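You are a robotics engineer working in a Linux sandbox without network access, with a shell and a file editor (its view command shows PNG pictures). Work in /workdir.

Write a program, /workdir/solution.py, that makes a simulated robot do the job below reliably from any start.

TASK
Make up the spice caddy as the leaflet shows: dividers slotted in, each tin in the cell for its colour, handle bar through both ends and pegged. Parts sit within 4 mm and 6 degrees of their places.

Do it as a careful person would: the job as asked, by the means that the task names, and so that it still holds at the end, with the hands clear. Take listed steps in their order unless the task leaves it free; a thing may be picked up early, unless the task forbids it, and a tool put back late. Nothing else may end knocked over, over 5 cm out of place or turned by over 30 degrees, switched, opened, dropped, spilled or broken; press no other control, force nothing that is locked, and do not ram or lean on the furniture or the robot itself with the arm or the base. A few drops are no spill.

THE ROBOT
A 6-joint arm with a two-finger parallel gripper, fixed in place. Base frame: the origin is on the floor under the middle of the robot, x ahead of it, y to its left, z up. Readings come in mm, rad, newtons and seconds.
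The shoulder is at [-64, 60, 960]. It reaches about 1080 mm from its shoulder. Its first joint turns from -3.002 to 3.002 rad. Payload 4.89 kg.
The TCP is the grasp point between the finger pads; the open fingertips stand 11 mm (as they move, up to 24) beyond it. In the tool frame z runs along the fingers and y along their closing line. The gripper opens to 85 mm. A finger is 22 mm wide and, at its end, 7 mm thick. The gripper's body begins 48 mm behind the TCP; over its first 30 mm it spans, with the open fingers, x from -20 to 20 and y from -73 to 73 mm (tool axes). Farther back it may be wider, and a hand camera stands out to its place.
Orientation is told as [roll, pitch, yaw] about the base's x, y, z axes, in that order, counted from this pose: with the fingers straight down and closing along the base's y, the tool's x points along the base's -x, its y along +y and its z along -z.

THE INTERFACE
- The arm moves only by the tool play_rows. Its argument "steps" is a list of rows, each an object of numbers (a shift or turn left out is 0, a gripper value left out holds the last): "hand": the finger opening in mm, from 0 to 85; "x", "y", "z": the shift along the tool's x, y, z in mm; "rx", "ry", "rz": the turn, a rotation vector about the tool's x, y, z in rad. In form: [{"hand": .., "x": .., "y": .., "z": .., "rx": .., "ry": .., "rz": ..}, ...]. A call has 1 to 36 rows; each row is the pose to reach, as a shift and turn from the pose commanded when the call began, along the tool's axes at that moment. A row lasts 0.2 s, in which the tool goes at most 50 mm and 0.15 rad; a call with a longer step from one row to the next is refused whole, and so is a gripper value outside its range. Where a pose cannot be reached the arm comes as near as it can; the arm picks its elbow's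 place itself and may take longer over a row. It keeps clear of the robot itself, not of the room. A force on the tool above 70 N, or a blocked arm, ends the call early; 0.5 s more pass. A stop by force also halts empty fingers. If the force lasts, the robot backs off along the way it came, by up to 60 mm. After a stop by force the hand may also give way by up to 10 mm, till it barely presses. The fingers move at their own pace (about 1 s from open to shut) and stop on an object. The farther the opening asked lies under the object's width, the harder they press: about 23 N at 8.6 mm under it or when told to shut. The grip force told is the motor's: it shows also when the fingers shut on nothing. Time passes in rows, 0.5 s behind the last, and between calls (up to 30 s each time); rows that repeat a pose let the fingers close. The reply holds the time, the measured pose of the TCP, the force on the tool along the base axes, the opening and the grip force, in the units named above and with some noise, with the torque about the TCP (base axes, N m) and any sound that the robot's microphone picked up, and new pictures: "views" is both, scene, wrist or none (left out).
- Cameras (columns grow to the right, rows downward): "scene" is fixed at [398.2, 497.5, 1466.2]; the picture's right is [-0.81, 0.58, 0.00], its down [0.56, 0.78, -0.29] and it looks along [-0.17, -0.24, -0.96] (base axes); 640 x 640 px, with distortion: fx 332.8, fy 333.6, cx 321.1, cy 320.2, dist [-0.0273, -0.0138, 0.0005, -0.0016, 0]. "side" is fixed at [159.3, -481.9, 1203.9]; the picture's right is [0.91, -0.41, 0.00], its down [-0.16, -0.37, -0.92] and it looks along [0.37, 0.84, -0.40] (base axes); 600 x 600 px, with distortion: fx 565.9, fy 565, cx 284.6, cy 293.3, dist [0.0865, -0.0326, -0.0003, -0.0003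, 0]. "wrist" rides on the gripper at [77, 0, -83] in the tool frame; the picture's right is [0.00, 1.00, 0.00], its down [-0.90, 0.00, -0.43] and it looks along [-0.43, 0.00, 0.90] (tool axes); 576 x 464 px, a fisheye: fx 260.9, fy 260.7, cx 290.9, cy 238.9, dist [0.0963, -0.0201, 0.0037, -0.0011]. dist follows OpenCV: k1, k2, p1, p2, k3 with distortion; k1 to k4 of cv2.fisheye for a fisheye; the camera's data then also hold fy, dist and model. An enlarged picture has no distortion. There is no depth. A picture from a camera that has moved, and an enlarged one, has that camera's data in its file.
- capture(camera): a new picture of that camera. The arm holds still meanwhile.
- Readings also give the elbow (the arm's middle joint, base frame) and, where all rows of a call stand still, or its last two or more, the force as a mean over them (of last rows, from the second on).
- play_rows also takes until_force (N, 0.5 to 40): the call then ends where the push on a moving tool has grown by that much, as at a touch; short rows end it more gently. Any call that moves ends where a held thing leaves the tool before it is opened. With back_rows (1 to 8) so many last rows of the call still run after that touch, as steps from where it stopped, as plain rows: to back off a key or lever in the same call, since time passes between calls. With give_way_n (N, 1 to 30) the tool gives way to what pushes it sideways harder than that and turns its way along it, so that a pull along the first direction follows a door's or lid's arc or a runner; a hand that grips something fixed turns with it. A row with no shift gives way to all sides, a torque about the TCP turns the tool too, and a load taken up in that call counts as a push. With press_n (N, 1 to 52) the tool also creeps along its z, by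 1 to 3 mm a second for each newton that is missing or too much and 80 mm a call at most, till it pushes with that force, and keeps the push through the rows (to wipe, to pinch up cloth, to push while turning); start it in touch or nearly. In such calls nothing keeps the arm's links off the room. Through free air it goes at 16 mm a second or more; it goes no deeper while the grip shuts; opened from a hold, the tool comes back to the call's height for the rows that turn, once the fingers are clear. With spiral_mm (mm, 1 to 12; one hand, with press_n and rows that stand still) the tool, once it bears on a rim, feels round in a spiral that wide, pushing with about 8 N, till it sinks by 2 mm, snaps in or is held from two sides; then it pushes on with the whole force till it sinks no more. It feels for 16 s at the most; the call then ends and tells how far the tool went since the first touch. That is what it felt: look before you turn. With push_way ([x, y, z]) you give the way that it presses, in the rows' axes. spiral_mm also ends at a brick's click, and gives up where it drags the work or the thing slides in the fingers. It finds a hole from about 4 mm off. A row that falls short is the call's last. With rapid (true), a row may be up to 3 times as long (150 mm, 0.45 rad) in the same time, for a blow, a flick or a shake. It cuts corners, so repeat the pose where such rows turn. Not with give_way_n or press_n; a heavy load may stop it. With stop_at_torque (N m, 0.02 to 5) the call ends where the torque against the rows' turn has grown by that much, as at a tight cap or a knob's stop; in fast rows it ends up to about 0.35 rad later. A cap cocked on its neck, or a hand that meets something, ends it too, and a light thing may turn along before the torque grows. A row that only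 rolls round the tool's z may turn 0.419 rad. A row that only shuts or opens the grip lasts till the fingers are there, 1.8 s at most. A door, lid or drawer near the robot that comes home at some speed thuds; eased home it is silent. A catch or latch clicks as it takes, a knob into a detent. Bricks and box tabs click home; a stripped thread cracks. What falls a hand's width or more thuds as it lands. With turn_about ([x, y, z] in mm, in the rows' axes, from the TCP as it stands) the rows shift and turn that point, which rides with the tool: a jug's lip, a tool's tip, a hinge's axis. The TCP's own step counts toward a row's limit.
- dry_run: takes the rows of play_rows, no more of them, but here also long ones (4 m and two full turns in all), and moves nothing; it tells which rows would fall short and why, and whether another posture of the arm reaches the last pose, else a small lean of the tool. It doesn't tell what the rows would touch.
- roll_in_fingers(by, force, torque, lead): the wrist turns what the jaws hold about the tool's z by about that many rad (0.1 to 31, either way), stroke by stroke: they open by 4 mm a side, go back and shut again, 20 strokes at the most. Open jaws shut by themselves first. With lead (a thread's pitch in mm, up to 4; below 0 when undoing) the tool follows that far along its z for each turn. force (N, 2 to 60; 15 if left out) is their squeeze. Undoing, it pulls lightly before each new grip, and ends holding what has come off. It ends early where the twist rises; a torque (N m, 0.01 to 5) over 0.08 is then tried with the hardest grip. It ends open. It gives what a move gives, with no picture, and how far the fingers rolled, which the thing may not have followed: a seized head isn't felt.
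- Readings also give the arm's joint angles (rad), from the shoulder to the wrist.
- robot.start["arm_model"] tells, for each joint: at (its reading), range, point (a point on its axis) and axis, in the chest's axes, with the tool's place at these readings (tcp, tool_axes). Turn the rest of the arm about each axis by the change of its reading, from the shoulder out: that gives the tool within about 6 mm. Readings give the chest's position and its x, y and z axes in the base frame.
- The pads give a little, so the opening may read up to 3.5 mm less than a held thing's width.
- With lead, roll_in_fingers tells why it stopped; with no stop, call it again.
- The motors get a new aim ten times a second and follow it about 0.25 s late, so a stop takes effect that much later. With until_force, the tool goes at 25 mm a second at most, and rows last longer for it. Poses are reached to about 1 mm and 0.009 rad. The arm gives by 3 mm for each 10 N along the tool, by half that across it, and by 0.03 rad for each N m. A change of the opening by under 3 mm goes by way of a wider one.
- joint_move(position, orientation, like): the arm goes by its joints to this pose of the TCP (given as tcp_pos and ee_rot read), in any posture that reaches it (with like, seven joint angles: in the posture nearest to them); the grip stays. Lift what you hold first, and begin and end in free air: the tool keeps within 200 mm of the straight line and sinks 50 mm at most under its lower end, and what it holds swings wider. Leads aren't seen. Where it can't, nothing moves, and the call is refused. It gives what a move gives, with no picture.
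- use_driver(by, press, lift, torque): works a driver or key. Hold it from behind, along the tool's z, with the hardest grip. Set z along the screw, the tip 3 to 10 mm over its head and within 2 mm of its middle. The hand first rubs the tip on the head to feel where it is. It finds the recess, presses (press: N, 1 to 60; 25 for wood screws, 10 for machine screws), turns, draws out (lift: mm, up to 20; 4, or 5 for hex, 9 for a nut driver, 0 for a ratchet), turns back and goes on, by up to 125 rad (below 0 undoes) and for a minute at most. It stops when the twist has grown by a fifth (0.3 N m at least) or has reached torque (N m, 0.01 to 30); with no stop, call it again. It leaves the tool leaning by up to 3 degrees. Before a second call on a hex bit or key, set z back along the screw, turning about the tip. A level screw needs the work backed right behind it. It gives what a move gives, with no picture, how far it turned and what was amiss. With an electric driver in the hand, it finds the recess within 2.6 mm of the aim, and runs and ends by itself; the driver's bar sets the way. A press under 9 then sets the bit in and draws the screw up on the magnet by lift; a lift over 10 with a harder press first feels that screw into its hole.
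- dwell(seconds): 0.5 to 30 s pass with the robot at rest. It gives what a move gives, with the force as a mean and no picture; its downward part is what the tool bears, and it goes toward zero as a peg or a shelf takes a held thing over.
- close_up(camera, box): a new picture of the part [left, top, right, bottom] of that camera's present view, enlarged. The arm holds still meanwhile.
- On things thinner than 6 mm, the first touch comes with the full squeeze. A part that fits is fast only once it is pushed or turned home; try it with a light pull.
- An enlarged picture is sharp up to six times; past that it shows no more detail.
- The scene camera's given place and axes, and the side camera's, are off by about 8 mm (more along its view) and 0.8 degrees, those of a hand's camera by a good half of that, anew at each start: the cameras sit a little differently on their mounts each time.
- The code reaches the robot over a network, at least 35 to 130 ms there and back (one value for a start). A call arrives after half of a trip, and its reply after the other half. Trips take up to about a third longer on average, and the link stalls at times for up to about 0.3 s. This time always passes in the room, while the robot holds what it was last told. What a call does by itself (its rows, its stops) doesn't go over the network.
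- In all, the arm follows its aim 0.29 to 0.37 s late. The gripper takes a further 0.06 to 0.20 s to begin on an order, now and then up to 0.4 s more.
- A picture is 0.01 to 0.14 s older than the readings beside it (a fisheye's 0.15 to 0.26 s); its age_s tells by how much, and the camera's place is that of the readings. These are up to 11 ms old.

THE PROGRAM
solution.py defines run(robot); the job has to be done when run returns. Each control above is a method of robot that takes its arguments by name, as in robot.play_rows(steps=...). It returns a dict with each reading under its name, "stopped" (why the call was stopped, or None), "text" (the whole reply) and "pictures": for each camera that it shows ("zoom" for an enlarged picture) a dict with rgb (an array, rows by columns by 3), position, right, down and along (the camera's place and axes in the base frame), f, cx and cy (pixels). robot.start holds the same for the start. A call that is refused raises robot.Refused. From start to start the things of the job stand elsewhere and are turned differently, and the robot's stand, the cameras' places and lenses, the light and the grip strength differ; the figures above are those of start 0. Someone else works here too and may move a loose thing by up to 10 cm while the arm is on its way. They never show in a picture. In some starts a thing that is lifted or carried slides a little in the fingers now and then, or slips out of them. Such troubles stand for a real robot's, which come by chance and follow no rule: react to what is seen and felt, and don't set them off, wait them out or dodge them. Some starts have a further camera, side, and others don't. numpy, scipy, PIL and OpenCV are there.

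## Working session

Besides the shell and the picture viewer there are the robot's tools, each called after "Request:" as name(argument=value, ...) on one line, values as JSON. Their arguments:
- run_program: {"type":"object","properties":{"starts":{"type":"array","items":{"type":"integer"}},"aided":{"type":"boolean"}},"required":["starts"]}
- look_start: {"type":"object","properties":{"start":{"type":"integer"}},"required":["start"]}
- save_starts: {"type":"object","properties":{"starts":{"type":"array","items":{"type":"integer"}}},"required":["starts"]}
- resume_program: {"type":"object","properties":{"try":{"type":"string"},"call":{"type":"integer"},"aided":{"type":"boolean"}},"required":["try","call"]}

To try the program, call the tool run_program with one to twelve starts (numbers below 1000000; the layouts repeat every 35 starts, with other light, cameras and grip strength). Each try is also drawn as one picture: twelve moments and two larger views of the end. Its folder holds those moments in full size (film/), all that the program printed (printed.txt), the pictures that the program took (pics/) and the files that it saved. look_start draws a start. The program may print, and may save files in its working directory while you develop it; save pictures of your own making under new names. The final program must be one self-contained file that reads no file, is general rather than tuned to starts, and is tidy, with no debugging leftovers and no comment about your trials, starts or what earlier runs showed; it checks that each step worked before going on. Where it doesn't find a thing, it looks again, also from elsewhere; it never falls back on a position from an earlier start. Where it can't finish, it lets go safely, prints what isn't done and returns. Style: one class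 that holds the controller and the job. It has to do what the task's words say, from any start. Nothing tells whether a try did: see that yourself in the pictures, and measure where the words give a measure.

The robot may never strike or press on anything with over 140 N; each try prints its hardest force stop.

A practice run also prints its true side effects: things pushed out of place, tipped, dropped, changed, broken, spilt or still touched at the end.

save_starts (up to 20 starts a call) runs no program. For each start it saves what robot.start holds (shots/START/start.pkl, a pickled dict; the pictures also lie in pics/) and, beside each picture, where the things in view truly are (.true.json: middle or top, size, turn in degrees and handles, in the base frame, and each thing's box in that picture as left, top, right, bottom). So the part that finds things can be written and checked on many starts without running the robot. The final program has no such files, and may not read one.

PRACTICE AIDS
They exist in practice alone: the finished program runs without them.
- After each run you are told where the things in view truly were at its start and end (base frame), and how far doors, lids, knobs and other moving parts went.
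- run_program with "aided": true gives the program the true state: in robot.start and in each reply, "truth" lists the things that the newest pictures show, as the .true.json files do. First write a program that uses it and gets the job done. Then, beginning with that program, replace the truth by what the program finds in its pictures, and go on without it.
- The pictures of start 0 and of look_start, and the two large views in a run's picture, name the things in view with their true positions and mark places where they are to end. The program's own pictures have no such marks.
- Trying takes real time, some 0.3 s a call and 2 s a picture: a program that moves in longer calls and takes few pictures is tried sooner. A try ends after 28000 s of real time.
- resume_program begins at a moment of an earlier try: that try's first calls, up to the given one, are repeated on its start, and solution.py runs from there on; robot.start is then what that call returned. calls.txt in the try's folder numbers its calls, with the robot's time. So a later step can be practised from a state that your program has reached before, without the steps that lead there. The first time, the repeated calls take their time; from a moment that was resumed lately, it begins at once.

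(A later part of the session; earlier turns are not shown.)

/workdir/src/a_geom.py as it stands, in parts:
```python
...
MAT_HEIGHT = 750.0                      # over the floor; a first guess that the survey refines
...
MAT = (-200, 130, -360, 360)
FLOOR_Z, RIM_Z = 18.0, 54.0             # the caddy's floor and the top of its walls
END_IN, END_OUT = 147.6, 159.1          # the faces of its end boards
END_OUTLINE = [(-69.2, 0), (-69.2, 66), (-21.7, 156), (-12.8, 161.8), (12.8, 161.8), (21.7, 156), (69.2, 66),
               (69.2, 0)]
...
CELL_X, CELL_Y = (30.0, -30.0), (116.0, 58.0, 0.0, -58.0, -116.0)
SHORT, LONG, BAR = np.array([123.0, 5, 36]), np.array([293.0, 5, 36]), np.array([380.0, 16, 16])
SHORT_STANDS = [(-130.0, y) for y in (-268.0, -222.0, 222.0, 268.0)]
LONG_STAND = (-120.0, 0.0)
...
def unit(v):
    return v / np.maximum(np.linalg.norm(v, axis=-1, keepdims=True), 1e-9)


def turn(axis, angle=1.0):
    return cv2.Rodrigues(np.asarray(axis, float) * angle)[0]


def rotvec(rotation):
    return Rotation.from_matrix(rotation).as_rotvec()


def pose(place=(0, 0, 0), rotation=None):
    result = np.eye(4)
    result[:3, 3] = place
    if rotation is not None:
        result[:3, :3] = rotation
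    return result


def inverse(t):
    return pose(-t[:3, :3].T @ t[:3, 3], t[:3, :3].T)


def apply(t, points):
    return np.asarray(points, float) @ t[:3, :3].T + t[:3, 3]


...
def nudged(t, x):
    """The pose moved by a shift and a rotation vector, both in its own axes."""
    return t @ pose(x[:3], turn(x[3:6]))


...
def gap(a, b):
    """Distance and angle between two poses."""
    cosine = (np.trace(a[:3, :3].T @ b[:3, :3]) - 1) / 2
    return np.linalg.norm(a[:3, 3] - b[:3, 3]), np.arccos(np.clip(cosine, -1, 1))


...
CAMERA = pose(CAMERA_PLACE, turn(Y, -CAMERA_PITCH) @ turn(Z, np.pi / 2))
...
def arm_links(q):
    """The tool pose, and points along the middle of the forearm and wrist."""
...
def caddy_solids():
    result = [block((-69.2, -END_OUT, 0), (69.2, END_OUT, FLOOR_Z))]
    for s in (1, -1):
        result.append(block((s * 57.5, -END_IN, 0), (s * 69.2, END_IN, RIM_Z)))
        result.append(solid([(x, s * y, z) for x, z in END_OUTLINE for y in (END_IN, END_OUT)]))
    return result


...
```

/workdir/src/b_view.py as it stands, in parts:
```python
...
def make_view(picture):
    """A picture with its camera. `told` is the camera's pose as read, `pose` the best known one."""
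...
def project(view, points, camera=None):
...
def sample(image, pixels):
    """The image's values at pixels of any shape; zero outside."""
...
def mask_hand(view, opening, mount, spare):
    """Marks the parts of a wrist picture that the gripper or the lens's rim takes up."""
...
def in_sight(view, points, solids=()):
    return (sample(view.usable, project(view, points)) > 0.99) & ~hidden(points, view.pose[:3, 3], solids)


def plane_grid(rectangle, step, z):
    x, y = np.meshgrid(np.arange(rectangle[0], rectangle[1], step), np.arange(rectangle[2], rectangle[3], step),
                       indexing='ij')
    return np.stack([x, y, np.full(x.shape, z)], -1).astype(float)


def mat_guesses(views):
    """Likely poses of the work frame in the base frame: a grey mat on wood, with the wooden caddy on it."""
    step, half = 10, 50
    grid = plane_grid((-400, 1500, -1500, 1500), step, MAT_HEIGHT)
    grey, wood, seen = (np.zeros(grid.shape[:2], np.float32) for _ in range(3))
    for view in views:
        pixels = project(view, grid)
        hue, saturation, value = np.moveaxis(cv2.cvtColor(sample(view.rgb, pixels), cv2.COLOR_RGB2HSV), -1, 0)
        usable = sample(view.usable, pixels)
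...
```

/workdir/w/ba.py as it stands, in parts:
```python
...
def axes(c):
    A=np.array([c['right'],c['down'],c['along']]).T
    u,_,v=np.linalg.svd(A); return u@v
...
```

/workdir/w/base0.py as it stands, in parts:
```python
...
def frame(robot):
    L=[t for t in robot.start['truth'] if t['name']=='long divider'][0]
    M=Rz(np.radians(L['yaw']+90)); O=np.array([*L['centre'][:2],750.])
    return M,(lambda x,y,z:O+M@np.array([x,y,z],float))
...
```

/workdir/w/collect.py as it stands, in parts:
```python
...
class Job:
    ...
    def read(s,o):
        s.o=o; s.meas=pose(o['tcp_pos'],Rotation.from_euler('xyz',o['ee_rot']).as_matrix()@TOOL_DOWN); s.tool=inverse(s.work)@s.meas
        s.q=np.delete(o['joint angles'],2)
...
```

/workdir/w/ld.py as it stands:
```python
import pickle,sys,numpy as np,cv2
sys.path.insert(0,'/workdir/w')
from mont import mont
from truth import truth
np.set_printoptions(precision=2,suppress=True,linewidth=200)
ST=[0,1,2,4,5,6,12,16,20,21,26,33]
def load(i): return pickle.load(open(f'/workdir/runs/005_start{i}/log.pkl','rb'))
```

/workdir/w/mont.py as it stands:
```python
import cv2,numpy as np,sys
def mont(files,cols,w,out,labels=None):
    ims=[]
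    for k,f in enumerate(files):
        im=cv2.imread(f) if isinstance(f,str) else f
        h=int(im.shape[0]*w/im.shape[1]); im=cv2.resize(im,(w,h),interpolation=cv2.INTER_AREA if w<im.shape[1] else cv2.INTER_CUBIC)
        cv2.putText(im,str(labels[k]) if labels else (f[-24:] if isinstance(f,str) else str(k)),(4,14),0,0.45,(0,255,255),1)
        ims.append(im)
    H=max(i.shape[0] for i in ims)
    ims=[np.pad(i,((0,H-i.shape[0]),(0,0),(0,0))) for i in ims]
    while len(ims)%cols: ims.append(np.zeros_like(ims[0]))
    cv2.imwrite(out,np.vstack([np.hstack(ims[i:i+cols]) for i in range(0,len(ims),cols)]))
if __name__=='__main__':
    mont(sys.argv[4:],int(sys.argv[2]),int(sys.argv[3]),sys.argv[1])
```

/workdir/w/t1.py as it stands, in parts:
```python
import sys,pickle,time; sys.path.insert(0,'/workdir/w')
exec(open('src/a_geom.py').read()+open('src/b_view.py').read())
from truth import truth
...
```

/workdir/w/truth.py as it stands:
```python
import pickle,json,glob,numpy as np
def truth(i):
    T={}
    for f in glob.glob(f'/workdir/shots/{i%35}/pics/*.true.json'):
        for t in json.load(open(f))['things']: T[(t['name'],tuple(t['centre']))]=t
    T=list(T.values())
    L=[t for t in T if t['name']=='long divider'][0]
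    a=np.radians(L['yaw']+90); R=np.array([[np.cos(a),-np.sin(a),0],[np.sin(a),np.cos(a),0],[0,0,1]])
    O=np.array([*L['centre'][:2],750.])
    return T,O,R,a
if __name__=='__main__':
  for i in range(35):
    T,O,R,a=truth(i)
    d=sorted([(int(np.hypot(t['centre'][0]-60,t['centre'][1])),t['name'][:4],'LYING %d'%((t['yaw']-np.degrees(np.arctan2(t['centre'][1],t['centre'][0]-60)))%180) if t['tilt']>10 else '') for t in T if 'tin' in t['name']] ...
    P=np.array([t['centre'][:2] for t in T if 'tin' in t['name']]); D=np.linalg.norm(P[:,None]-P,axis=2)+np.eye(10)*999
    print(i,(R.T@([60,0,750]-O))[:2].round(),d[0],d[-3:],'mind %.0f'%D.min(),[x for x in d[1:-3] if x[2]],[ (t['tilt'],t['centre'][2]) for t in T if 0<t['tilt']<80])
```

View /workdir/w/m1.jpg

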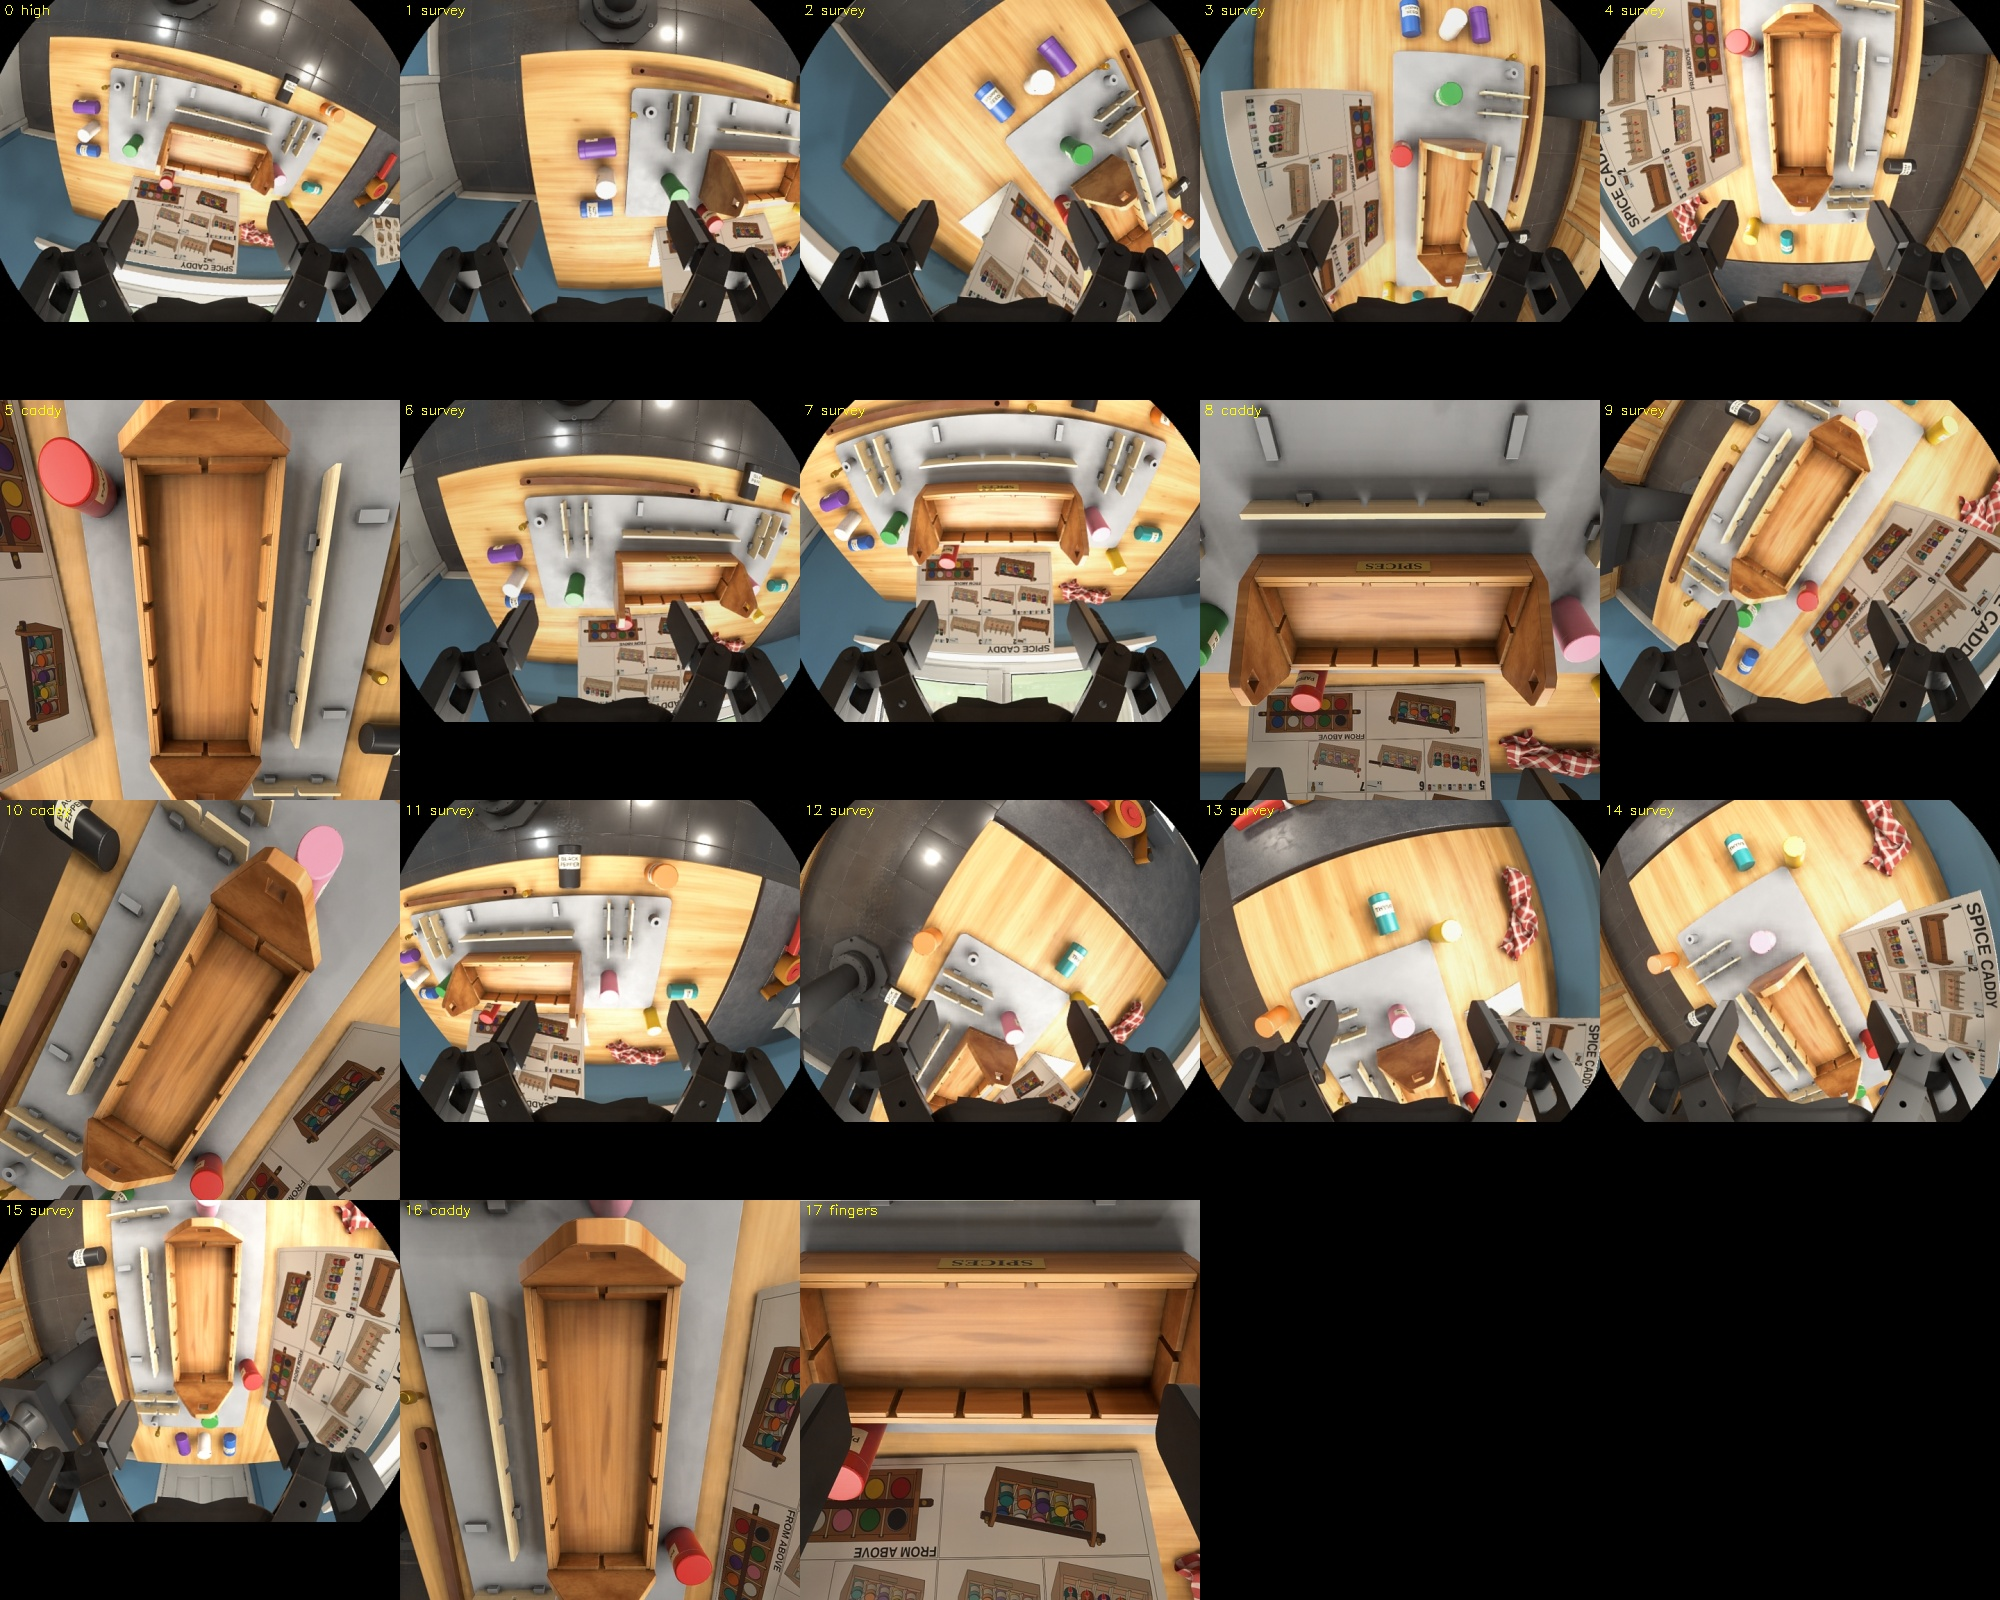

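View /workdir/w/lay.png

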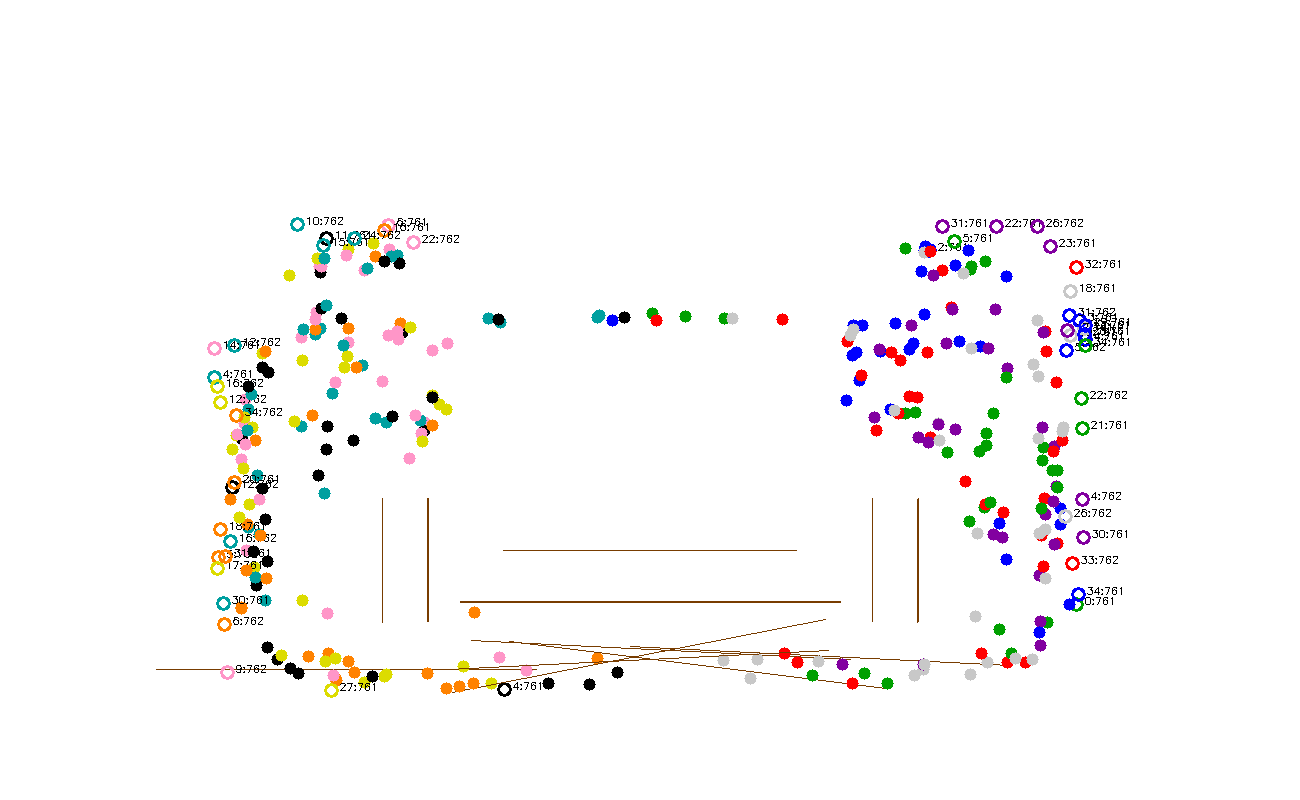

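```bash
cd /workdir && python3 - <<'E'
s=open('src/b_view.py').read()
open('w/old_mat_guesses.py','w').write(s[s.index('def mat_guesses'):])
open('src/b_view.py','w').write(s[:s.index('def mat_guesses')])
E
cat > src/c_edge.py <<'E'
# ---------------------------------------------------------------- fitting shapes to edges

def along_edges(segments, step):
    """Points along straight edges, each followed by its edge's direction."""
    rows = []
    for a, b in np.asarray(segments, float):
        count = max(1, round(np.linalg.norm(b - a) / step))
        rows += [np.r_[a + (b - a) * (k + 0.5) / count, unit(b - a)] for k in range(count)]
    return np.array(rows).reshape(-1, 6)


def loop(corners):
    return list(zip(corners, [*corners[1:], corners[0]]))


def frame_edges(x0, x1, y0, y1, z):
    return loop([(x0, y0, z), (x1, y0, z), (x1, y1, z), (x0, y1, z)])


def caddy_edges():
    segments = []
    for s in (1, -1):
        segments += [((s * x, -140, z), (s * x, 140, z)) for x, z in ((69.2, 0), (69.2, RIM_Z))]
        segments += [((s * 57.5, y - 22, RIM_Z), (s * 57.5, y + 22, RIM_Z)) for y in CELL_Y]
        segments += loop([(x, s * END_OUT, z) for x, z in END_OUTLINE])
        segments += loop([(x, s * END_IN, z) for x, z in END_OUTLINE])[1:6]
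    return segments


def mat_edges():
    segments = frame_edges(*MAT, 0)
    for (x, y), (dx, dy) in [(stand, SHORT[:2] / 2) for stand in SHORT_STANDS] + [(LONG_STAND, LONG[1::-1] / 2)]:
        segments += frame_edges(x - dx, x + dx, y - dy, y + dy, SHORT[2])
    return segments


def placed(t, outline):
    return apply(t, outline[:, :3]), outline[:, 3:] @ t[:3, :3].T


def find_edges(view, place, outline, reach, solids=()):
    """Looks across each point of an outline for the picture's edge, up to `reach` mm to either side.

    Each edge found is told as the normal of its plane through the camera, in the camera's axes.
    """
    outline = outline[in_sight(view, apply(place, outline[:, :3]), solids)] if len(outline) else outline
    if not len(outline):
        return Record(view=view, points=np.zeros((0, 3)), normals=np.zeros((0, 3)), blur=np.zeros(0), tried=0)
    points, tangents = placed(place, outline)
    eye = view.pose[:3, 3]
    across = unit(np.cross(tangents, points - eye))
    pixels = project(view, points)
    sideways, lengthways = project(view, points + across) - pixels, unit(project(view, points + tangents) - pixels)
    scale = np.maximum(np.linalg.norm(sideways, axis=1), 0.05)
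    span = max(2, int(reach * np.median(scale))) + 1
    steps = np.arange(-span - 1.0, span + 2)
    track = pixels[:, None] + unit(sideways)[:, None] * steps[:, None]
    profile = np.mean([sample(view.lab, track + lengthways[:, None] * d) for d in (-2, -1, 0, 1, 2)], 0)
    change = np.linalg.norm(profile[:, 2:] - profile[:, :-2], axis=2)
    inner = change[:, 1:-1]
    merit = (np.minimum(inner, 15) * np.exp(-1.5 * (steps[2:-2] / span) ** 2)
             * (inner >= change[:, 2:]) * (inner > change[:, :-2]) * (inner > 3))
    best = merit.argmax(1)
    before, peak, after = (change[np.arange(len(best)), best + k] for k in range(3))
    offset = (steps[best + 2] + 0.5 * (before - after) / np.minimum(before - 2 * peak + after, -1e-6)) / scale
    normals = unit(np.cross(tangents, points + across * offset[:, None] - eye)) @ view.pose[:3, :3]
    found = merit.max(1) > 0
    return Record(view=view, points=outline[found, :3], normals=normals[found], tried=len(points),
                  blur=np.hypot(0.12, 0.3 / scale[found]))


def misfit(edges, place, camera=None):
    """How far the model's points lie from the edges found."""
    local = apply(inverse(edges.view.pose if camera is None else camera) @ place, edges.points)
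    return np.einsum('ij,ij->i', local, edges.normals)


def settle(errors, x, blur, reach, spread):
    """Robust least squares. `spread` tells how far each unknown may plausibly lie from zero."""
    width = np.maximum(1.5 * blur, reach / 4)
    base = errors(x)
    slopes = np.column_stack([(errors(x + step) - base) * 1000 for step in np.diag(spread) / 1000])
    change = np.zeros(len(x))
    for _ in range(8):
        weights = 0.3 / (width ** 2 + (base + slopes @ change) ** 2)
        change = -np.linalg.solve(slopes.T * weights @ slopes + np.eye(len(x)), slopes.T * weights @ base + x / spread)
    return x + change * spread


def agreement(found, errors):
    """The share of the visible outline that lies on an edge of the pictures."""
    blur = np.concatenate([edges.blur for edges in found])
    return (abs(errors) < 3 * blur).sum() / (sum(edges.tried for edges in found) + 8)


def fit_shape(views, outline, guess, reaches, spread, solids=()):
    """The pose at which a shape fits the pictures best, and its agreement with them.

    `outline` gives the shape's edges as they are seen from an eye in its own frame.
    """
    x, spread = np.zeros(6), np.maximum(spread, 1e-6)
    for reach in reaches:
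        place = nudged(guess, x)
        found = [find_edges(view, place, outline(apply(inverse(place), view.pose[:3, 3])), reach, solids)
                 for view in views]

        def errors(trial):
            return np.concatenate([misfit(edges, nudged(guess, trial)) for edges in found])

        x = settle(errors, x, np.concatenate([edges.blur for edges in found]), reach, spread)
    return nudged(guess, x), agreement(found, errors(x))


def calibrate(views, work, reaches):
    """Fits the work frame and the error of the wrist camera's mount to pictures of the caddy and its mat."""
    outline = np.vstack([along_edges(caddy_edges(), 5), along_edges(mat_edges(), 12)])
    solids = caddy_solids()
    x, spread = np.zeros(12), np.array([30, 30, 3, 0.002, 0.002, 0.05, 3, 3, 6, 0.007, 0.007, 0.007])

    def camera(view, trial):
        return inverse(nudged(work, trial)) @ nudged(view.told, trial[6:])

    def errors(trial):
        return np.concatenate([misfit(edges, pose(), camera(edges.view, trial)) for edges in found])

    for reach in reaches:
        for view in views:
            view.pose = camera(view, x)
        found = [find_edges(view, pose(), outline, reach, solids) for view in views]
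        x = settle(errors, x, np.concatenate([edges.blur for edges in found]), reach, spread)
    for view in views:
        view.pose = camera(view, x)
    return nudged(work, x), nudged(pose(), x[6:]), agreement(found, errors(x))


def find_mat(view):
    """The pose of the work frame at which the level edges of mat and caddy match a picture best, and how well."""
    step = 6
    outline = along_edges(caddy_edges() + mat_edges(), step)
    heights = (0.0, SHORT[2], RIM_Z)
    spectra = []
    for z in heights:
        grid = plane_grid((-320, -320 + 320 * step, -200 * step, 200 * step), step / 2, MAT_HEIGHT + z)
        pixels = project(view, grid, view.told)
        dx, dy = np.gradient(sample(view.lab, pixels), axis=(0, 1))
        direction = ((dx + 1j * dy) ** 2).sum(-1) * cv2.erode(sample(view.usable, pixels), np.ones((5, 5)))
        spectra.append(np.fft.fft2(ndimage.gaussian_filter(direction / (abs(direction) + 20), 1.5)[::2, ::2]))
    grid = grid[::2, ::2]
    bearing = np.arctan2(grid[..., 1], grid[..., 0])
    in_reach = abs(np.hypot(grid[..., 0], grid[..., 1]) - 700) < 300
    matches = []
    for yaw in np.radians(np.arange(-120, 120, 1.5)):
        points, tangents = placed(pose(rotation=turn(Z, yaw)), outline)
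        total = 0
        for z, spectrum in zip(heights, spectra):
            level = (points[:, 2] == z) & (tangents[:, 2] == 0)
            template = np.zeros(spectrum.shape, complex)
            template[tuple(np.round(points[level, :2].T / step).astype(int))] = -(tangents[level, :2] @ [1, 1j]) ** 2
            total = total + spectrum * np.fft.fft2(template).conj()
        score = np.fft.ifft2(total).real * (in_reach & (np.cos(bearing - yaw) > 0))
        best = np.unravel_index(score.argmax(), score.shape)
        matches.append((pose([*grid[best][:2], MAT_HEIGHT], turn(Z, yaw)), score[best]))
    return max(matches, key=lambda match: match[1])


E
cat > w/lib.py <<'E'
import glob,time
from ld import *
for _f in sorted(glob.glob('/workdir/src/[a-y]_*.py')): exec(compile(open(_f).read(),_f,'exec'))
def twork(i):
    T,O,R,a=truth(i); return pose(O+R@[120,0,0],R)
def draw(v,P,k=2,im=None,col=(0,255,0)):
    if im is None: im=cv2.resize((v.rgb[...,::-1]*255).astype(np.uint8),None,fx=k,fy=k,interpolation=cv2.INTER_CUBIC)
    for u in (project(v,P)+.5)*k-.5:
        if abs(u).max()<5000: cv2.circle(im,(int(round(u[0]*4)),int(round(u[1]*4))),4,col,-1,cv2.LINE_AA,2)
    return im
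def wv(c,w=85):
    v=make_view(c); mask_hand(v,w,np.eye(4),6); return v
def six(t): return np.r_[t[:3,3],rotvec(t[:3,:3])*1000]
E
cat > w/t2.py <<'E'
from lib import *
for i in ST:
    d=load(i); v=wv(d['log'][0]['pic']); t=time.time(); g,s=find_mat(v); t=time.time()-t
    w,m,a=calibrate([v],g,(12,8,5,3))
    print(i,six(inverse(twork(i))@g)[[0,1,5]],round(s),round(t,1),six(inverse(twork(i))@w),round(a,2),round(calibrate([v],nudged(g,np.r_[40,90,0,0,0,.3]),(12,8,5,3))[2],2))
o=[]
for i in range(40):
    st=pickle.load(open(f'/workdir/shots/{i}/start.pkl','rb')); g,s=find_mat(make_view(st['pictures']['scene'])); e=gap(twork(i),g); o.append((i,round(e[0]),round(e[1],2),round(s)))
print(*[tuple(map(float,x)) for x in o])
E
cd w && time python3 t2.py
```

```text
0 [ 2.   -2.   26.18] 500 1.5 [ 0.93 -2.63 -0.32  0.04 -0.44  3.6 ] 0.83 0.21
1 [  6.     6.   -26.18] 405 1.4 [-0.74  3.49 -0.17  0.32 -1.05 -1.68] 0.73 0.23
2 [ 4.    6.   26.18] 436 1.7 [-0.89  2.31 -3.   -0.02 -0.81 10.54] 0.92 0.18
4 [ 2.    6.   26.18] 462 1.5 [-2.85 -0.7   0.52  0.65 -0.57  4.01] 0.89 0.24
5 [ -6.   -12.   -26.18] 486 1.4 [-4.27 -5.98  1.35 -0.24  0.13 -6.16] 0.86 0.26
6 [ 0.   -2.   26.18] 428 1.5 [-3.24  0.96 -1.1  -0.08 -0.7   4.32] 0.84 0.24
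12 [ 0.    2.   26.18] 478 1.5 [ 2.37  1.57 -1.13  0.08 -0.23 12.89] 0.79 0.24
16 [  4.     6.   -26.18] 489 1.4 [ 0.61 -1.4  -1.17  0.93 -0.5  -2.63] 0.87 0.27
20 [-11.81  -0.71   0.  ] 449 1.4 [-7.94 -2.69 -2.19 -0.17  0.06  0.32] 0.92 0.22
21 [-6.   -2.   26.18] 475 1.4 [-0.22 -2.59  0.42 -0.09  0.13  1.67] 0.75 0.2
26 [ -2.     6.   -26.18] 380 1.4 [ 7.99 -3.72 -1.68  0.99  0.66 -3.31] 0.56 0.25
33 [ -4.    -2.   -26.18] 367 1.4 [-4.26  2.41 -1.02 -0.4  -1.07  1.49] 0.59 0.23
(0.0, 13.0, 0.03, 510.0) (1.0, 19.0, 0.03, 360.0) (2.0, 12.0, 0.03, 314.0) (3.0, 8.0, 0.03, 400.0) (4.0, 18.0, 0.03, 481.0) (5.0, 0.0, 0.03, 435.0) (6.0, 10.0, 0.03, 448.0) (7.0, 17.0, 0.03, 438.0) (8.0, 7.0, 0.03, 388.0) (9.0, 12.0, 0.03, 337.0) (10.0, 6.0, 0.03, 504.0) (11.0, 14.0, 0.0, 499.0) (12.0, 21.0, 0.03, 424.0) (13.0, 4.0, 0.03, 471.0) (14.0, 14.0, 0.03, 439.0) (15.0, 11.0, 0.03, 406.0) (16.0, 7.0, 0.03, 426.0) (17.0, 12.0, 0.0, 474.0) (18.0, 12.0, 0.03, 458.0) (19.0, 7.0, 0.03, 335.0) (20.0, 11.0, 0.0, 471.0) (21.0, 7.0, 0.03, 402.0) (22.0, 4.0, 0.03, 513.0) (23.0, 15.0, 0.0, 451.0) (24.0, 6.0, 0.03, 440.0) (25.0, 14.0, 0.03, 438.0) (26.0, 6.0, 0.03, 476.0) (27.0, 10.0, 0.03, 437.0) (28.0, 24.0, 0.03, 370.0) (29.0, 25.0, 0.03, 493.0) (30.0, 23.0, 0.03, 469.0) (31.0, 4.0, 0.03, 438.0) (32.0, 4.0, 0.03, 486.0) (33.0, 13.0, 0.03, 382.0) (34.0, 14.0, 0.03, 503.0) (35.0, 10.0, 0.03, 361.0) (36.0, 25.0, 0.03, 412.0) (37.0, 6.0, 0.03, 411.0) (38.0, 4.0, 0.03, 450.0) (39.0, 4.0, 0.03, 459.0)
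real	1m18.069s
user	1m17.099s
sys	0m1.103s
```

```bash
cd /workdir && python3 - <<'E'
s=open('src/c_edge.py').read()
s=s.replace("""            template[tuple(np.round(points[level, :2].T / step).astype(int))] = -(tangents[level, :2] @ [1, 1j]) ** 2
""","""            cells = tuple(np.round(points[level, :2].T / step).astype(int))
            np.add.at(template, cells, -(tangents[level, :2] @ [1, 1j]) ** 2)
""")
open('src/c_edge.py','w').write(s)
E
cat > w/t3.py <<'E'
from lib import *
C={}
for i in ST:
    d=load(i); L=d['log']; V=[wv(l['pic']) for l in L]; g,s=find_mat(V[0]); t=time.time()
    w,m,a=calibrate(V[:1],g,(12,8,5,3))
    F=[v for v,l in zip(V,L) if l['name'] in('survey','high')]; Zs=[v for v,l in zip(V,L) if l['name']=='caddy']
    w,m,a=calibrate(F+Zs,w,(14,10,7,5,3,2,1.5,1,1)); C[i]=(w,m)
    print(i,six(inverse(twork(i))@w),six(m),round(a,2),round(time.time()-t,1))
    for S in (F,Zs+F[::3]):
        w2,m2,a=calibrate(S,w,(14,10,7,5,3,2,1.5,1,1)); print('    ',six(inverse(w)@w2),six(inverse(m)@m2),round(a,2))
pickle.dump(C,open('calib.pkl','wb'))
E
cd w && time python3 t3.py
```

```text
0 [ 0.42 -0.41 -1.33  0.7  -1.4   0.07] [ 2.29 -1.1   0.54  4.3  -0.11  3.87] 0.86 0.5
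     [-0.06 -0.    0.04 -0.29  0.55  0.03] [ 0.23  0.19 -0.2   0.26 -0.42 -0.07] 0.85
     [ 0.02  0.04 -0.02  0.65 -0.09 -0.3 ] [-0.48 -0.24  0.06 -0.48  1.11  0.62] 0.87
1 [ 1.74  0.43 -1.19  0.16 -3.44  0.67] [-5.19  1.44  2.81 14.09  1.17 -1.65] 0.81 0.5
     [ 0.04  0.09 -0.26  0.07  0.15 -0.35] [ 0.34  0.14  0.05  0.38 -0.41  0.28] 0.79
     [-0.06 -0.04  0.01  0.5   0.    1.91] [-0.3  -0.31 -0.01 -0.69  1.07 -1.65] 0.83
2 [-0.62  0.79 -1.44 -0.61 -1.17  0.41] [  0.75   0.28 -11.37   2.71  -2.27   9.98] 0.86 0.5
     [-0.07  0.02 -0.06  0.28 -0.01 -0.15] [ 0.27  0.05 -0.05  0.1  -0.43  0.11] 0.85
     [ 0.    0.01 -0.03  0.05  0.07  0.65] [-0.22 -0.14  0.03 -0.26  0.63 -0.57] 0.88
4 [-0.44 -0.24 -1.46 -0.29 -0.89  0.61] [ 0.37  1.28  5.81 11.1  -5.57 -1.41] 0.89 0.5
     [-0.06 -0.01  0.13 -0.02  0.33 -0.16] [ 0.18  0.24 -0.22  0.37 -0.27 -0.04] 0.88
     [-0.    0.02 -0.09  0.83 -0.03 -0.95] [-0.27 -0.16  0.09 -0.22  0.29  1.15] 0.89
5 [-0.08  0.84 -1.56 -0.14 -1.44  1.05] [ 5.25 -1.56  8.6  -0.28  6.02 -3.92] 0.89 0.5
     [-0.07 -0.    0.09  0.17  0.31 -0.44] [ 0.32  0.23 -0.21  0.28 -0.53  0.37] 0.87
     [ 0.01  0.05  0.03  0.08 -0.14  0.14] [-0.2  -0.19 -0.03 -0.51  0.47 -0.03] 0.91
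6 [ 0.06 -0.92 -1.23 -0.52 -1.18  0.4 ] [-3.04  1.51 -0.97  5.76  2.5   4.83] 0.86 0.5
     [-0.06 -0.01 -0.04 -0.04  0.94 -0.2 ] [ 0.3   0.34 -0.21  0.49 -0.47 -0.06] 0.84
     [ 0.03 -0.03 -0.05  0.18 -0.35  0.68] [-0.36 -0.25  0.11 -0.36  1.03 -0.49] 0.87
12 [ 0.71  1.08 -1.72  0.4  -1.63  0.15] [ 2.11 -1.48 -3.52  0.88 -6.97  9.53] 0.86 0.5
     [-0.04  0.04  0.02  0.04  0.02 -0.25] [ 0.28  0.15 -0.16  0.14 -0.44  0.19] 0.84
     [-0.    0.03 -0.07  0.48 -0.1   0.08] [-0.28 -0.35  0.   -0.75  0.62  0.07] 0.87
16 [-0.16  1.09 -1.29  0.34  0.15 -0.09] [ 1.78  1.34 -2.46  9.33 -6.12 -7.25] 0.86 0.5
     [-0.07 -0.05  0.08 -0.68  0.46 -0.09] [ 0.36  0.35 -0.35  0.36 -0.62 -0.16] 0.83
     [ 0.    0.03 -0.05  0.81  0.02 -0.35] [-0.37 -0.17  0.09 -0.21  0.81  0.65] 0.88
20 [-1.29  0.33 -1.62 -0.41 -1.3  -0.01] [ 0.35  5.03 -3.38 -7.42  0.15  0.03] 0.88 0.5
     [-0.07  0.08 -0.35  0.12  0.09 -0.21] [ 0.23 -0.04  0.13  0.11 -0.25  0.19] 0.87
     [ 0.02 -0.05  0.08 -0.07  0.01 -0.2 ] [ 0.05 -0.23 -0.05 -0.6  -0.24 -0.06] 0.89
21 [ 1.04 -0.52 -2.52 -0.35 -0.68  0.34] [ 2.2  -2.53  5.78 -3.38 -1.11  0.38] 0.78 0.5
     [-0.02 -0.06 -0.12 -0.32 -1.21 -0.22] [ 0.24  0.1  -0.36 -0.21 -0.21  0.43] 0.76
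     [-0.01 -0.01 -0.04 -0.53  0.45 -0.54] [-0.22 -0.2   0.09 -0.39  0.28  0.51] 0.78
26 [ 0.81  0.59 -1.99  0.16 -0.21  0.36] [  1.26   0.58 -14.22   0.87  -0.33   0.94] 0.86 0.4
     [-0.11 -0.   -0.06 -0.03  0.31 -0.08] [ 0.2  -0.03 -0.17 -0.13 -0.33 -0.09] 0.84
     [ 0.03  0.02 -0.    0.27 -0.19 -0.01] [-0.22 -0.14  0.02 -0.3   0.51  0.14] 0.87
33 [ 0.7  -0.75 -1.61 -0.57 -1.14  0.31] [-2.25  1.99  0.66  8.52  2.21  5.1 ] 0.77 0.5
     [-0.05 -0.02  0.12  0.14  0.23 -0.29] [ 0.16  0.35 -0.21  0.47 -0.14  0.07] 0.77
     [-0.01  0.02 -0.18 -0.08  0.19 -0.04] [-0.04 -0.26  0.19 -0.2   0.09 -0.12] 0.77
real	0m32.969s
user	0m32.742s
sys	0m0.877s
```

```bash
cd /workdir && cat > w/t4.py <<'E'
from lib import *
C=pickle.load(open('calib.pkl','rb'))
O=along_edges(caddy_edges(),4)
for i in (2,16):
    d=load(i); L=d['log']; w,m=C[i]; r0=None
    for l in L:
        if l['name'] not in('step',): continue
        v=wv(l['pic']); v.pose=inverse(w)@v.told@m
        p,a=fit_shape([v],lambda e:O,pose(),(2,1,1),np.r_[3,3,3,0,0,.01],caddy_solids())
        ct=v.told@inverse(CAMERA)
        if r0 is None: r0=l['cmd'][:3,3]
        print(i,'cmd',l['cmd'][:3,3]-r0,'meas-cmd',six(inverse(l['cmd'])@l['meas']),'cam-meas',six(inverse(l['meas'])@ct),'vis',six(p)[[0,1,2,5]])
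for i in ST[:5]:
    d=load(i); L=[l for l in d['log'] if l['name']=='survey']; w,m=C[i]
    A=np.array([six(inverse(l['meas'])@make_view(l['pic']).told@inverse(CAMERA)) for l in L]); B=np.array([six(inverse(l['cmd'])@l['meas']) for l in L])
    D=np.array([six(inverse(l['meas'])@pose([60,0,960])@arm_links(l['q'])[0]) for l in L])
    print(i,'cam-meas',A.mean(0),A.std(0),'\n  meas-cmd',B.mean(0),B.std(0),'fk',D.std(0))
E
cd w && time python3 t4.py
```

```text
2 cmd [0. 0. 0.] meas-cmd [ 0.86 -0.54 -0.92 -1.08 -3.53 -0.5 ] cam-meas [ 0.31  0.8   0.51  0.6   0.35 -0.42] vis [ 0.23  0.04 -0.6  -0.55]
2 cmd [ 1. -0. -0.] meas-cmd [ 0.36  0.26 -0.92 -1.08 -3.53 -0.5 ] cam-meas [ 0.43  0.81  0.52  0.79  0.57 -0.8 ] vis [ 0.23  0.34 -0.62 -0.46]
2 cmd [0. 0. 0.] meas-cmd [-0.64  0.26 -0.92 -1.08 -3.53 -0.5 ] cam-meas [ 0.43  0.81  0.52  0.79  0.57 -0.8 ] vis [ 0.23  0.35 -0.67 -0.5 ]
2 cmd [-1.  0.  0.] meas-cmd [-0.14 -0.44 -0.12 -1.08 -3.53 -0.5 ] cam-meas [ 0.3   0.87  0.6   0.98  0.26 -0.44] vis [ 0.24  0.15 -0.62 -0.97]
2 cmd [-1.  1.  0.] meas-cmd [ 0.36 -0.14 -0.12 -1.08 -3.53 -0.5 ] cam-meas [ 0.31  0.51  0.7   0.51  0.35 -0.44] vis [ 0.32 -0.11 -0.66 -0.76]
2 cmd [-1.  2.  0.] meas-cmd [ 0.16 -0.44 -0.02 -1.08 -3.53 -0.5 ] cam-meas [-0.07  0.88  0.52  0.82  0.57 -0.42] vis [ 0.44  0.05 -0.69  0.18]
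2 cmd [-1.  1.  0.] meas-cmd [ 0.46 -0.24 -0.22 -1.08 -3.53 -0.5 ] cam-meas [-0.02  0.6   0.48  0.72  0.01 -0.49] vis [ 0.57 -0.04 -0.49 -0.45]
2 cmd [-1.  0.  0.] meas-cmd [ 0.36 -0.14 -0.12 -1.08 -3.53 -0.5 ] cam-meas [-0.09  0.61  0.51  0.63  0.39 -0.56] vis [ 0.26  0.15 -0.68 -0.13]
2 cmd [ -1.11  -0.03 -30.  ] meas-cmd [ 0.15 -0.31 -0.02 -1.08 -3.53 -0.5 ] cam-meas [ 0.53  0.69  0.82  0.79  0.57 -0.54] vis [ 0.19 -0.03 -0.91  0.37]
2 cmd [ -1.21  -0.06 -60.  ] meas-cmd [-0.26 -0.08  0.08 -1.08 -3.53 -0.5 ] cam-meas [ 0.32  0.65  0.52  0.98  0.48 -0.21] vis [ 0.19 -0.27 -0.04  1.83]
2 cmd [ -1.11  -0.03 -30.  ] meas-cmd [ 0.25 -0.11 -0.72 -1.08 -3.53 -0.5 ] cam-meas [ 0.3   0.51  0.4   0.63  0.26 -0.56] vis [ 0.24 -0.08 -0.49  0.56]
16 cmd [0. 0. 0.] meas-cmd [ 0.07 -0.66 -0.18  0.59  2.64 -2.16] cam-meas [-0.02  0.74 -0.11 -0.74 -0.27  1.28] vis [ 0.06  0.13 -0.14  1.47]
16 cmd [1.   0.05 0.  ] meas-cmd [-0.06 -0.01 -0.18  0.59  2.64 -2.16] cam-meas [-0.04  0.85  0.18 -0.83 -0.34  1.18] vis [ 0.16  0.4  -0.25  1.52]
16 cmd [0. 0. 0.] meas-cmd [-1.06 -0.01 -0.28  0.59  2.64 -2.16] cam-meas [-0.04  0.75  0.18 -0.88 -0.43  1.19] vis [ 0.18  0.23 -0.25  1.63]
16 cmd [-1.   -0.05 -0.  ] meas-cmd [ 0.33  0.21 -0.28  0.59  2.64 -2.16] cam-meas [-0.12  0.61 -0.02 -0.55 -0.33  1.35] vis [ 0.11  0.03 -0.33  1.36]
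16 cmd [-1.05  0.95 -0.  ] meas-cmd [-0.21  0.08  0.01  0.59  2.64 -2.16] cam-meas [-0.22  0.62 -0.12 -0.62 -0.33  1.18] vis [ 0.35  0.05 -0.36  1.73]
16 cmd [-1.1   1.95 -0.  ] meas-cmd [-0.74 -0.34 -0.29  0.59  2.64 -2.16] cam-meas [ 0.04  1.21  0.18 -0.57 -0.33  1.47] vis [ 0.11  0.3  -0.32  1.32]
16 cmd [-1.05  0.95 -0.  ] meas-cmd [-0.21 -0.02 -0.19  0.59  2.64 -2.16] cam-meas [-0.11  0.59 -0.1  -0.5  -0.13  1.58] vis [ 0.16 -0.15 -0.24  1.45]
16 cmd [-1.   -0.05 -0.  ] meas-cmd [ 0.18 -0.9   0.01  0.59  2.64 -2.16] cam-meas [-0.15  0.78 -0.13 -0.59 -0.49  1.77] vis [ 0.09  0.   -0.29  1.05]
16 cmd [ -0.92  -0.03 -30.  ] meas-cmd [ 1.13 -0.28  0.52  0.59  2.64 -2.16] cam-meas [-0.31  0.73  0.   -0.91 -0.07  1.28] vis [ 0.18  0.29 -0.05  0.65]
16 cmd [ -0.84  -0.01 -60.  ] meas-cmd [ 0.29  0.17 -0.88  0.59  2.64 -2.16] cam-meas [ 0.04  0.84  0.16 -0.99 -0.61  1.52] vis [ 0.22  0.13 -0.01  0.67]
16 cmd [ -0.92  -0.03 -30.  ] meas-cmd [ 1.25 -0.67 -0.39  0.59  2.64 -2.16] cam-meas [-0.14  0.71  0.07 -0.64 -0.45  1.49] vis [ 0.23  0.16 -0.32  0.79]
0 cam-meas [-0.27 -0.5   0.28 -0.67 -0.97  1.05] [0.61 0.4  0.27 0.74 1.03 0.46] 
  meas-cmd [-0.51  0.13 -0.22  0.9   0.56 -1.58] [0.97 1.05 1.19 1.6  2.8  2.31] fk [0.41 0.33 0.47 0.86 1.   0.66]
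1 cam-meas [-0.52  0.26  0.48 -0.78 -0.94 -1.03] [0.54 0.78 0.19 1.48 1.17 0.87] 
  meas-cmd [ 0.04  0.1   0.03 -0.12 -0.84 -0.62] [0.62 0.92 0.58 2.07 1.77 2.28] fk [0.37 0.34 0.58 1.09 0.65 1.28]
2 cam-meas [-0.08  0.31  0.41  0.61 -0.59 -0.94] [0.56 0.56 0.18 0.87 0.73 0.42] 
  meas-cmd [ 0.09 -0.18 -0.56 -1.27  0.31 -0.9 ] [0.43 0.44 0.49 1.62 1.57 1.52] fk [0.44 0.36 0.52 1.02 0.64 0.9 ]
4 cam-meas [-0.03 -0.24  0.36 -0.52 -0.7  -0.04] [0.79 0.53 0.2  0.67 0.65 0.57] 
  meas-cmd [-0.07  0.03 -0.15  0.92  0.38  0.27] [0.38 0.34 0.25 1.58 2.43 2.05] fk [0.38 0.23 0.41 0.91 0.5  0.81]
5 cam-meas [-0.13  0.14 -0.18 -0.07 -0.35  0.29] [0.63 0.37 0.24 0.63 0.69 0.81] 
  meas-cmd [ 0.49 -0.43 -0.81 -0.18 -0.96 -0.96] [0.85 0.64 0.99 2.45 2.66 2.46] fk [0.46 0.27 0.41 0.77 0.7  1.01]
real	0m1.357s
user	0m1.449s
sys	0m0.148s
```

```bash
cd /workdir && cat >> w/lib.py <<'E'
def survey(i,names=('survey','high')):
    C=pickle.load(open('/workdir/w/calib.pkl','rb')); w,m=C[i]; V=[]
    for l in load(i)['log']:
        if l['name'] in names:
            v=make_view(l['pic']); mask_hand(v,85,m,3); v.pose=inverse(w)@v.told@m; V.append(v)
    T=[dict(t,p=apply(inverse(w),t['centre'])) for t in truth(i)[0]]
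    return V,T
E
cat > w/t5.py <<'E'
from lib import *
ims=[]
for i in (1,21,33,16):
    V,T=survey(i); g=plane_grid((-290,290,-520,520),1.5,24.); S=[]
    for v in V:
        u=project(v,g); ok=(sample(v.usable,u)>.99)&(np.linalg.norm((g-v.pose[:3,3])[...,:2],axis=2)<420)
        S.append(np.where(ok[...,None],sample(v.rgb,u),np.nan))
    ims.append((np.nan_to_num(np.nanmedian(S,0))[::-1,::-1,::-1]*255).astype(np.uint8))
mont(ims,2,950,'m1.jpg',[1,21,33,16])
E
cd w && python3 t5.py 2>/dev/null
```

```text
(no output)
```

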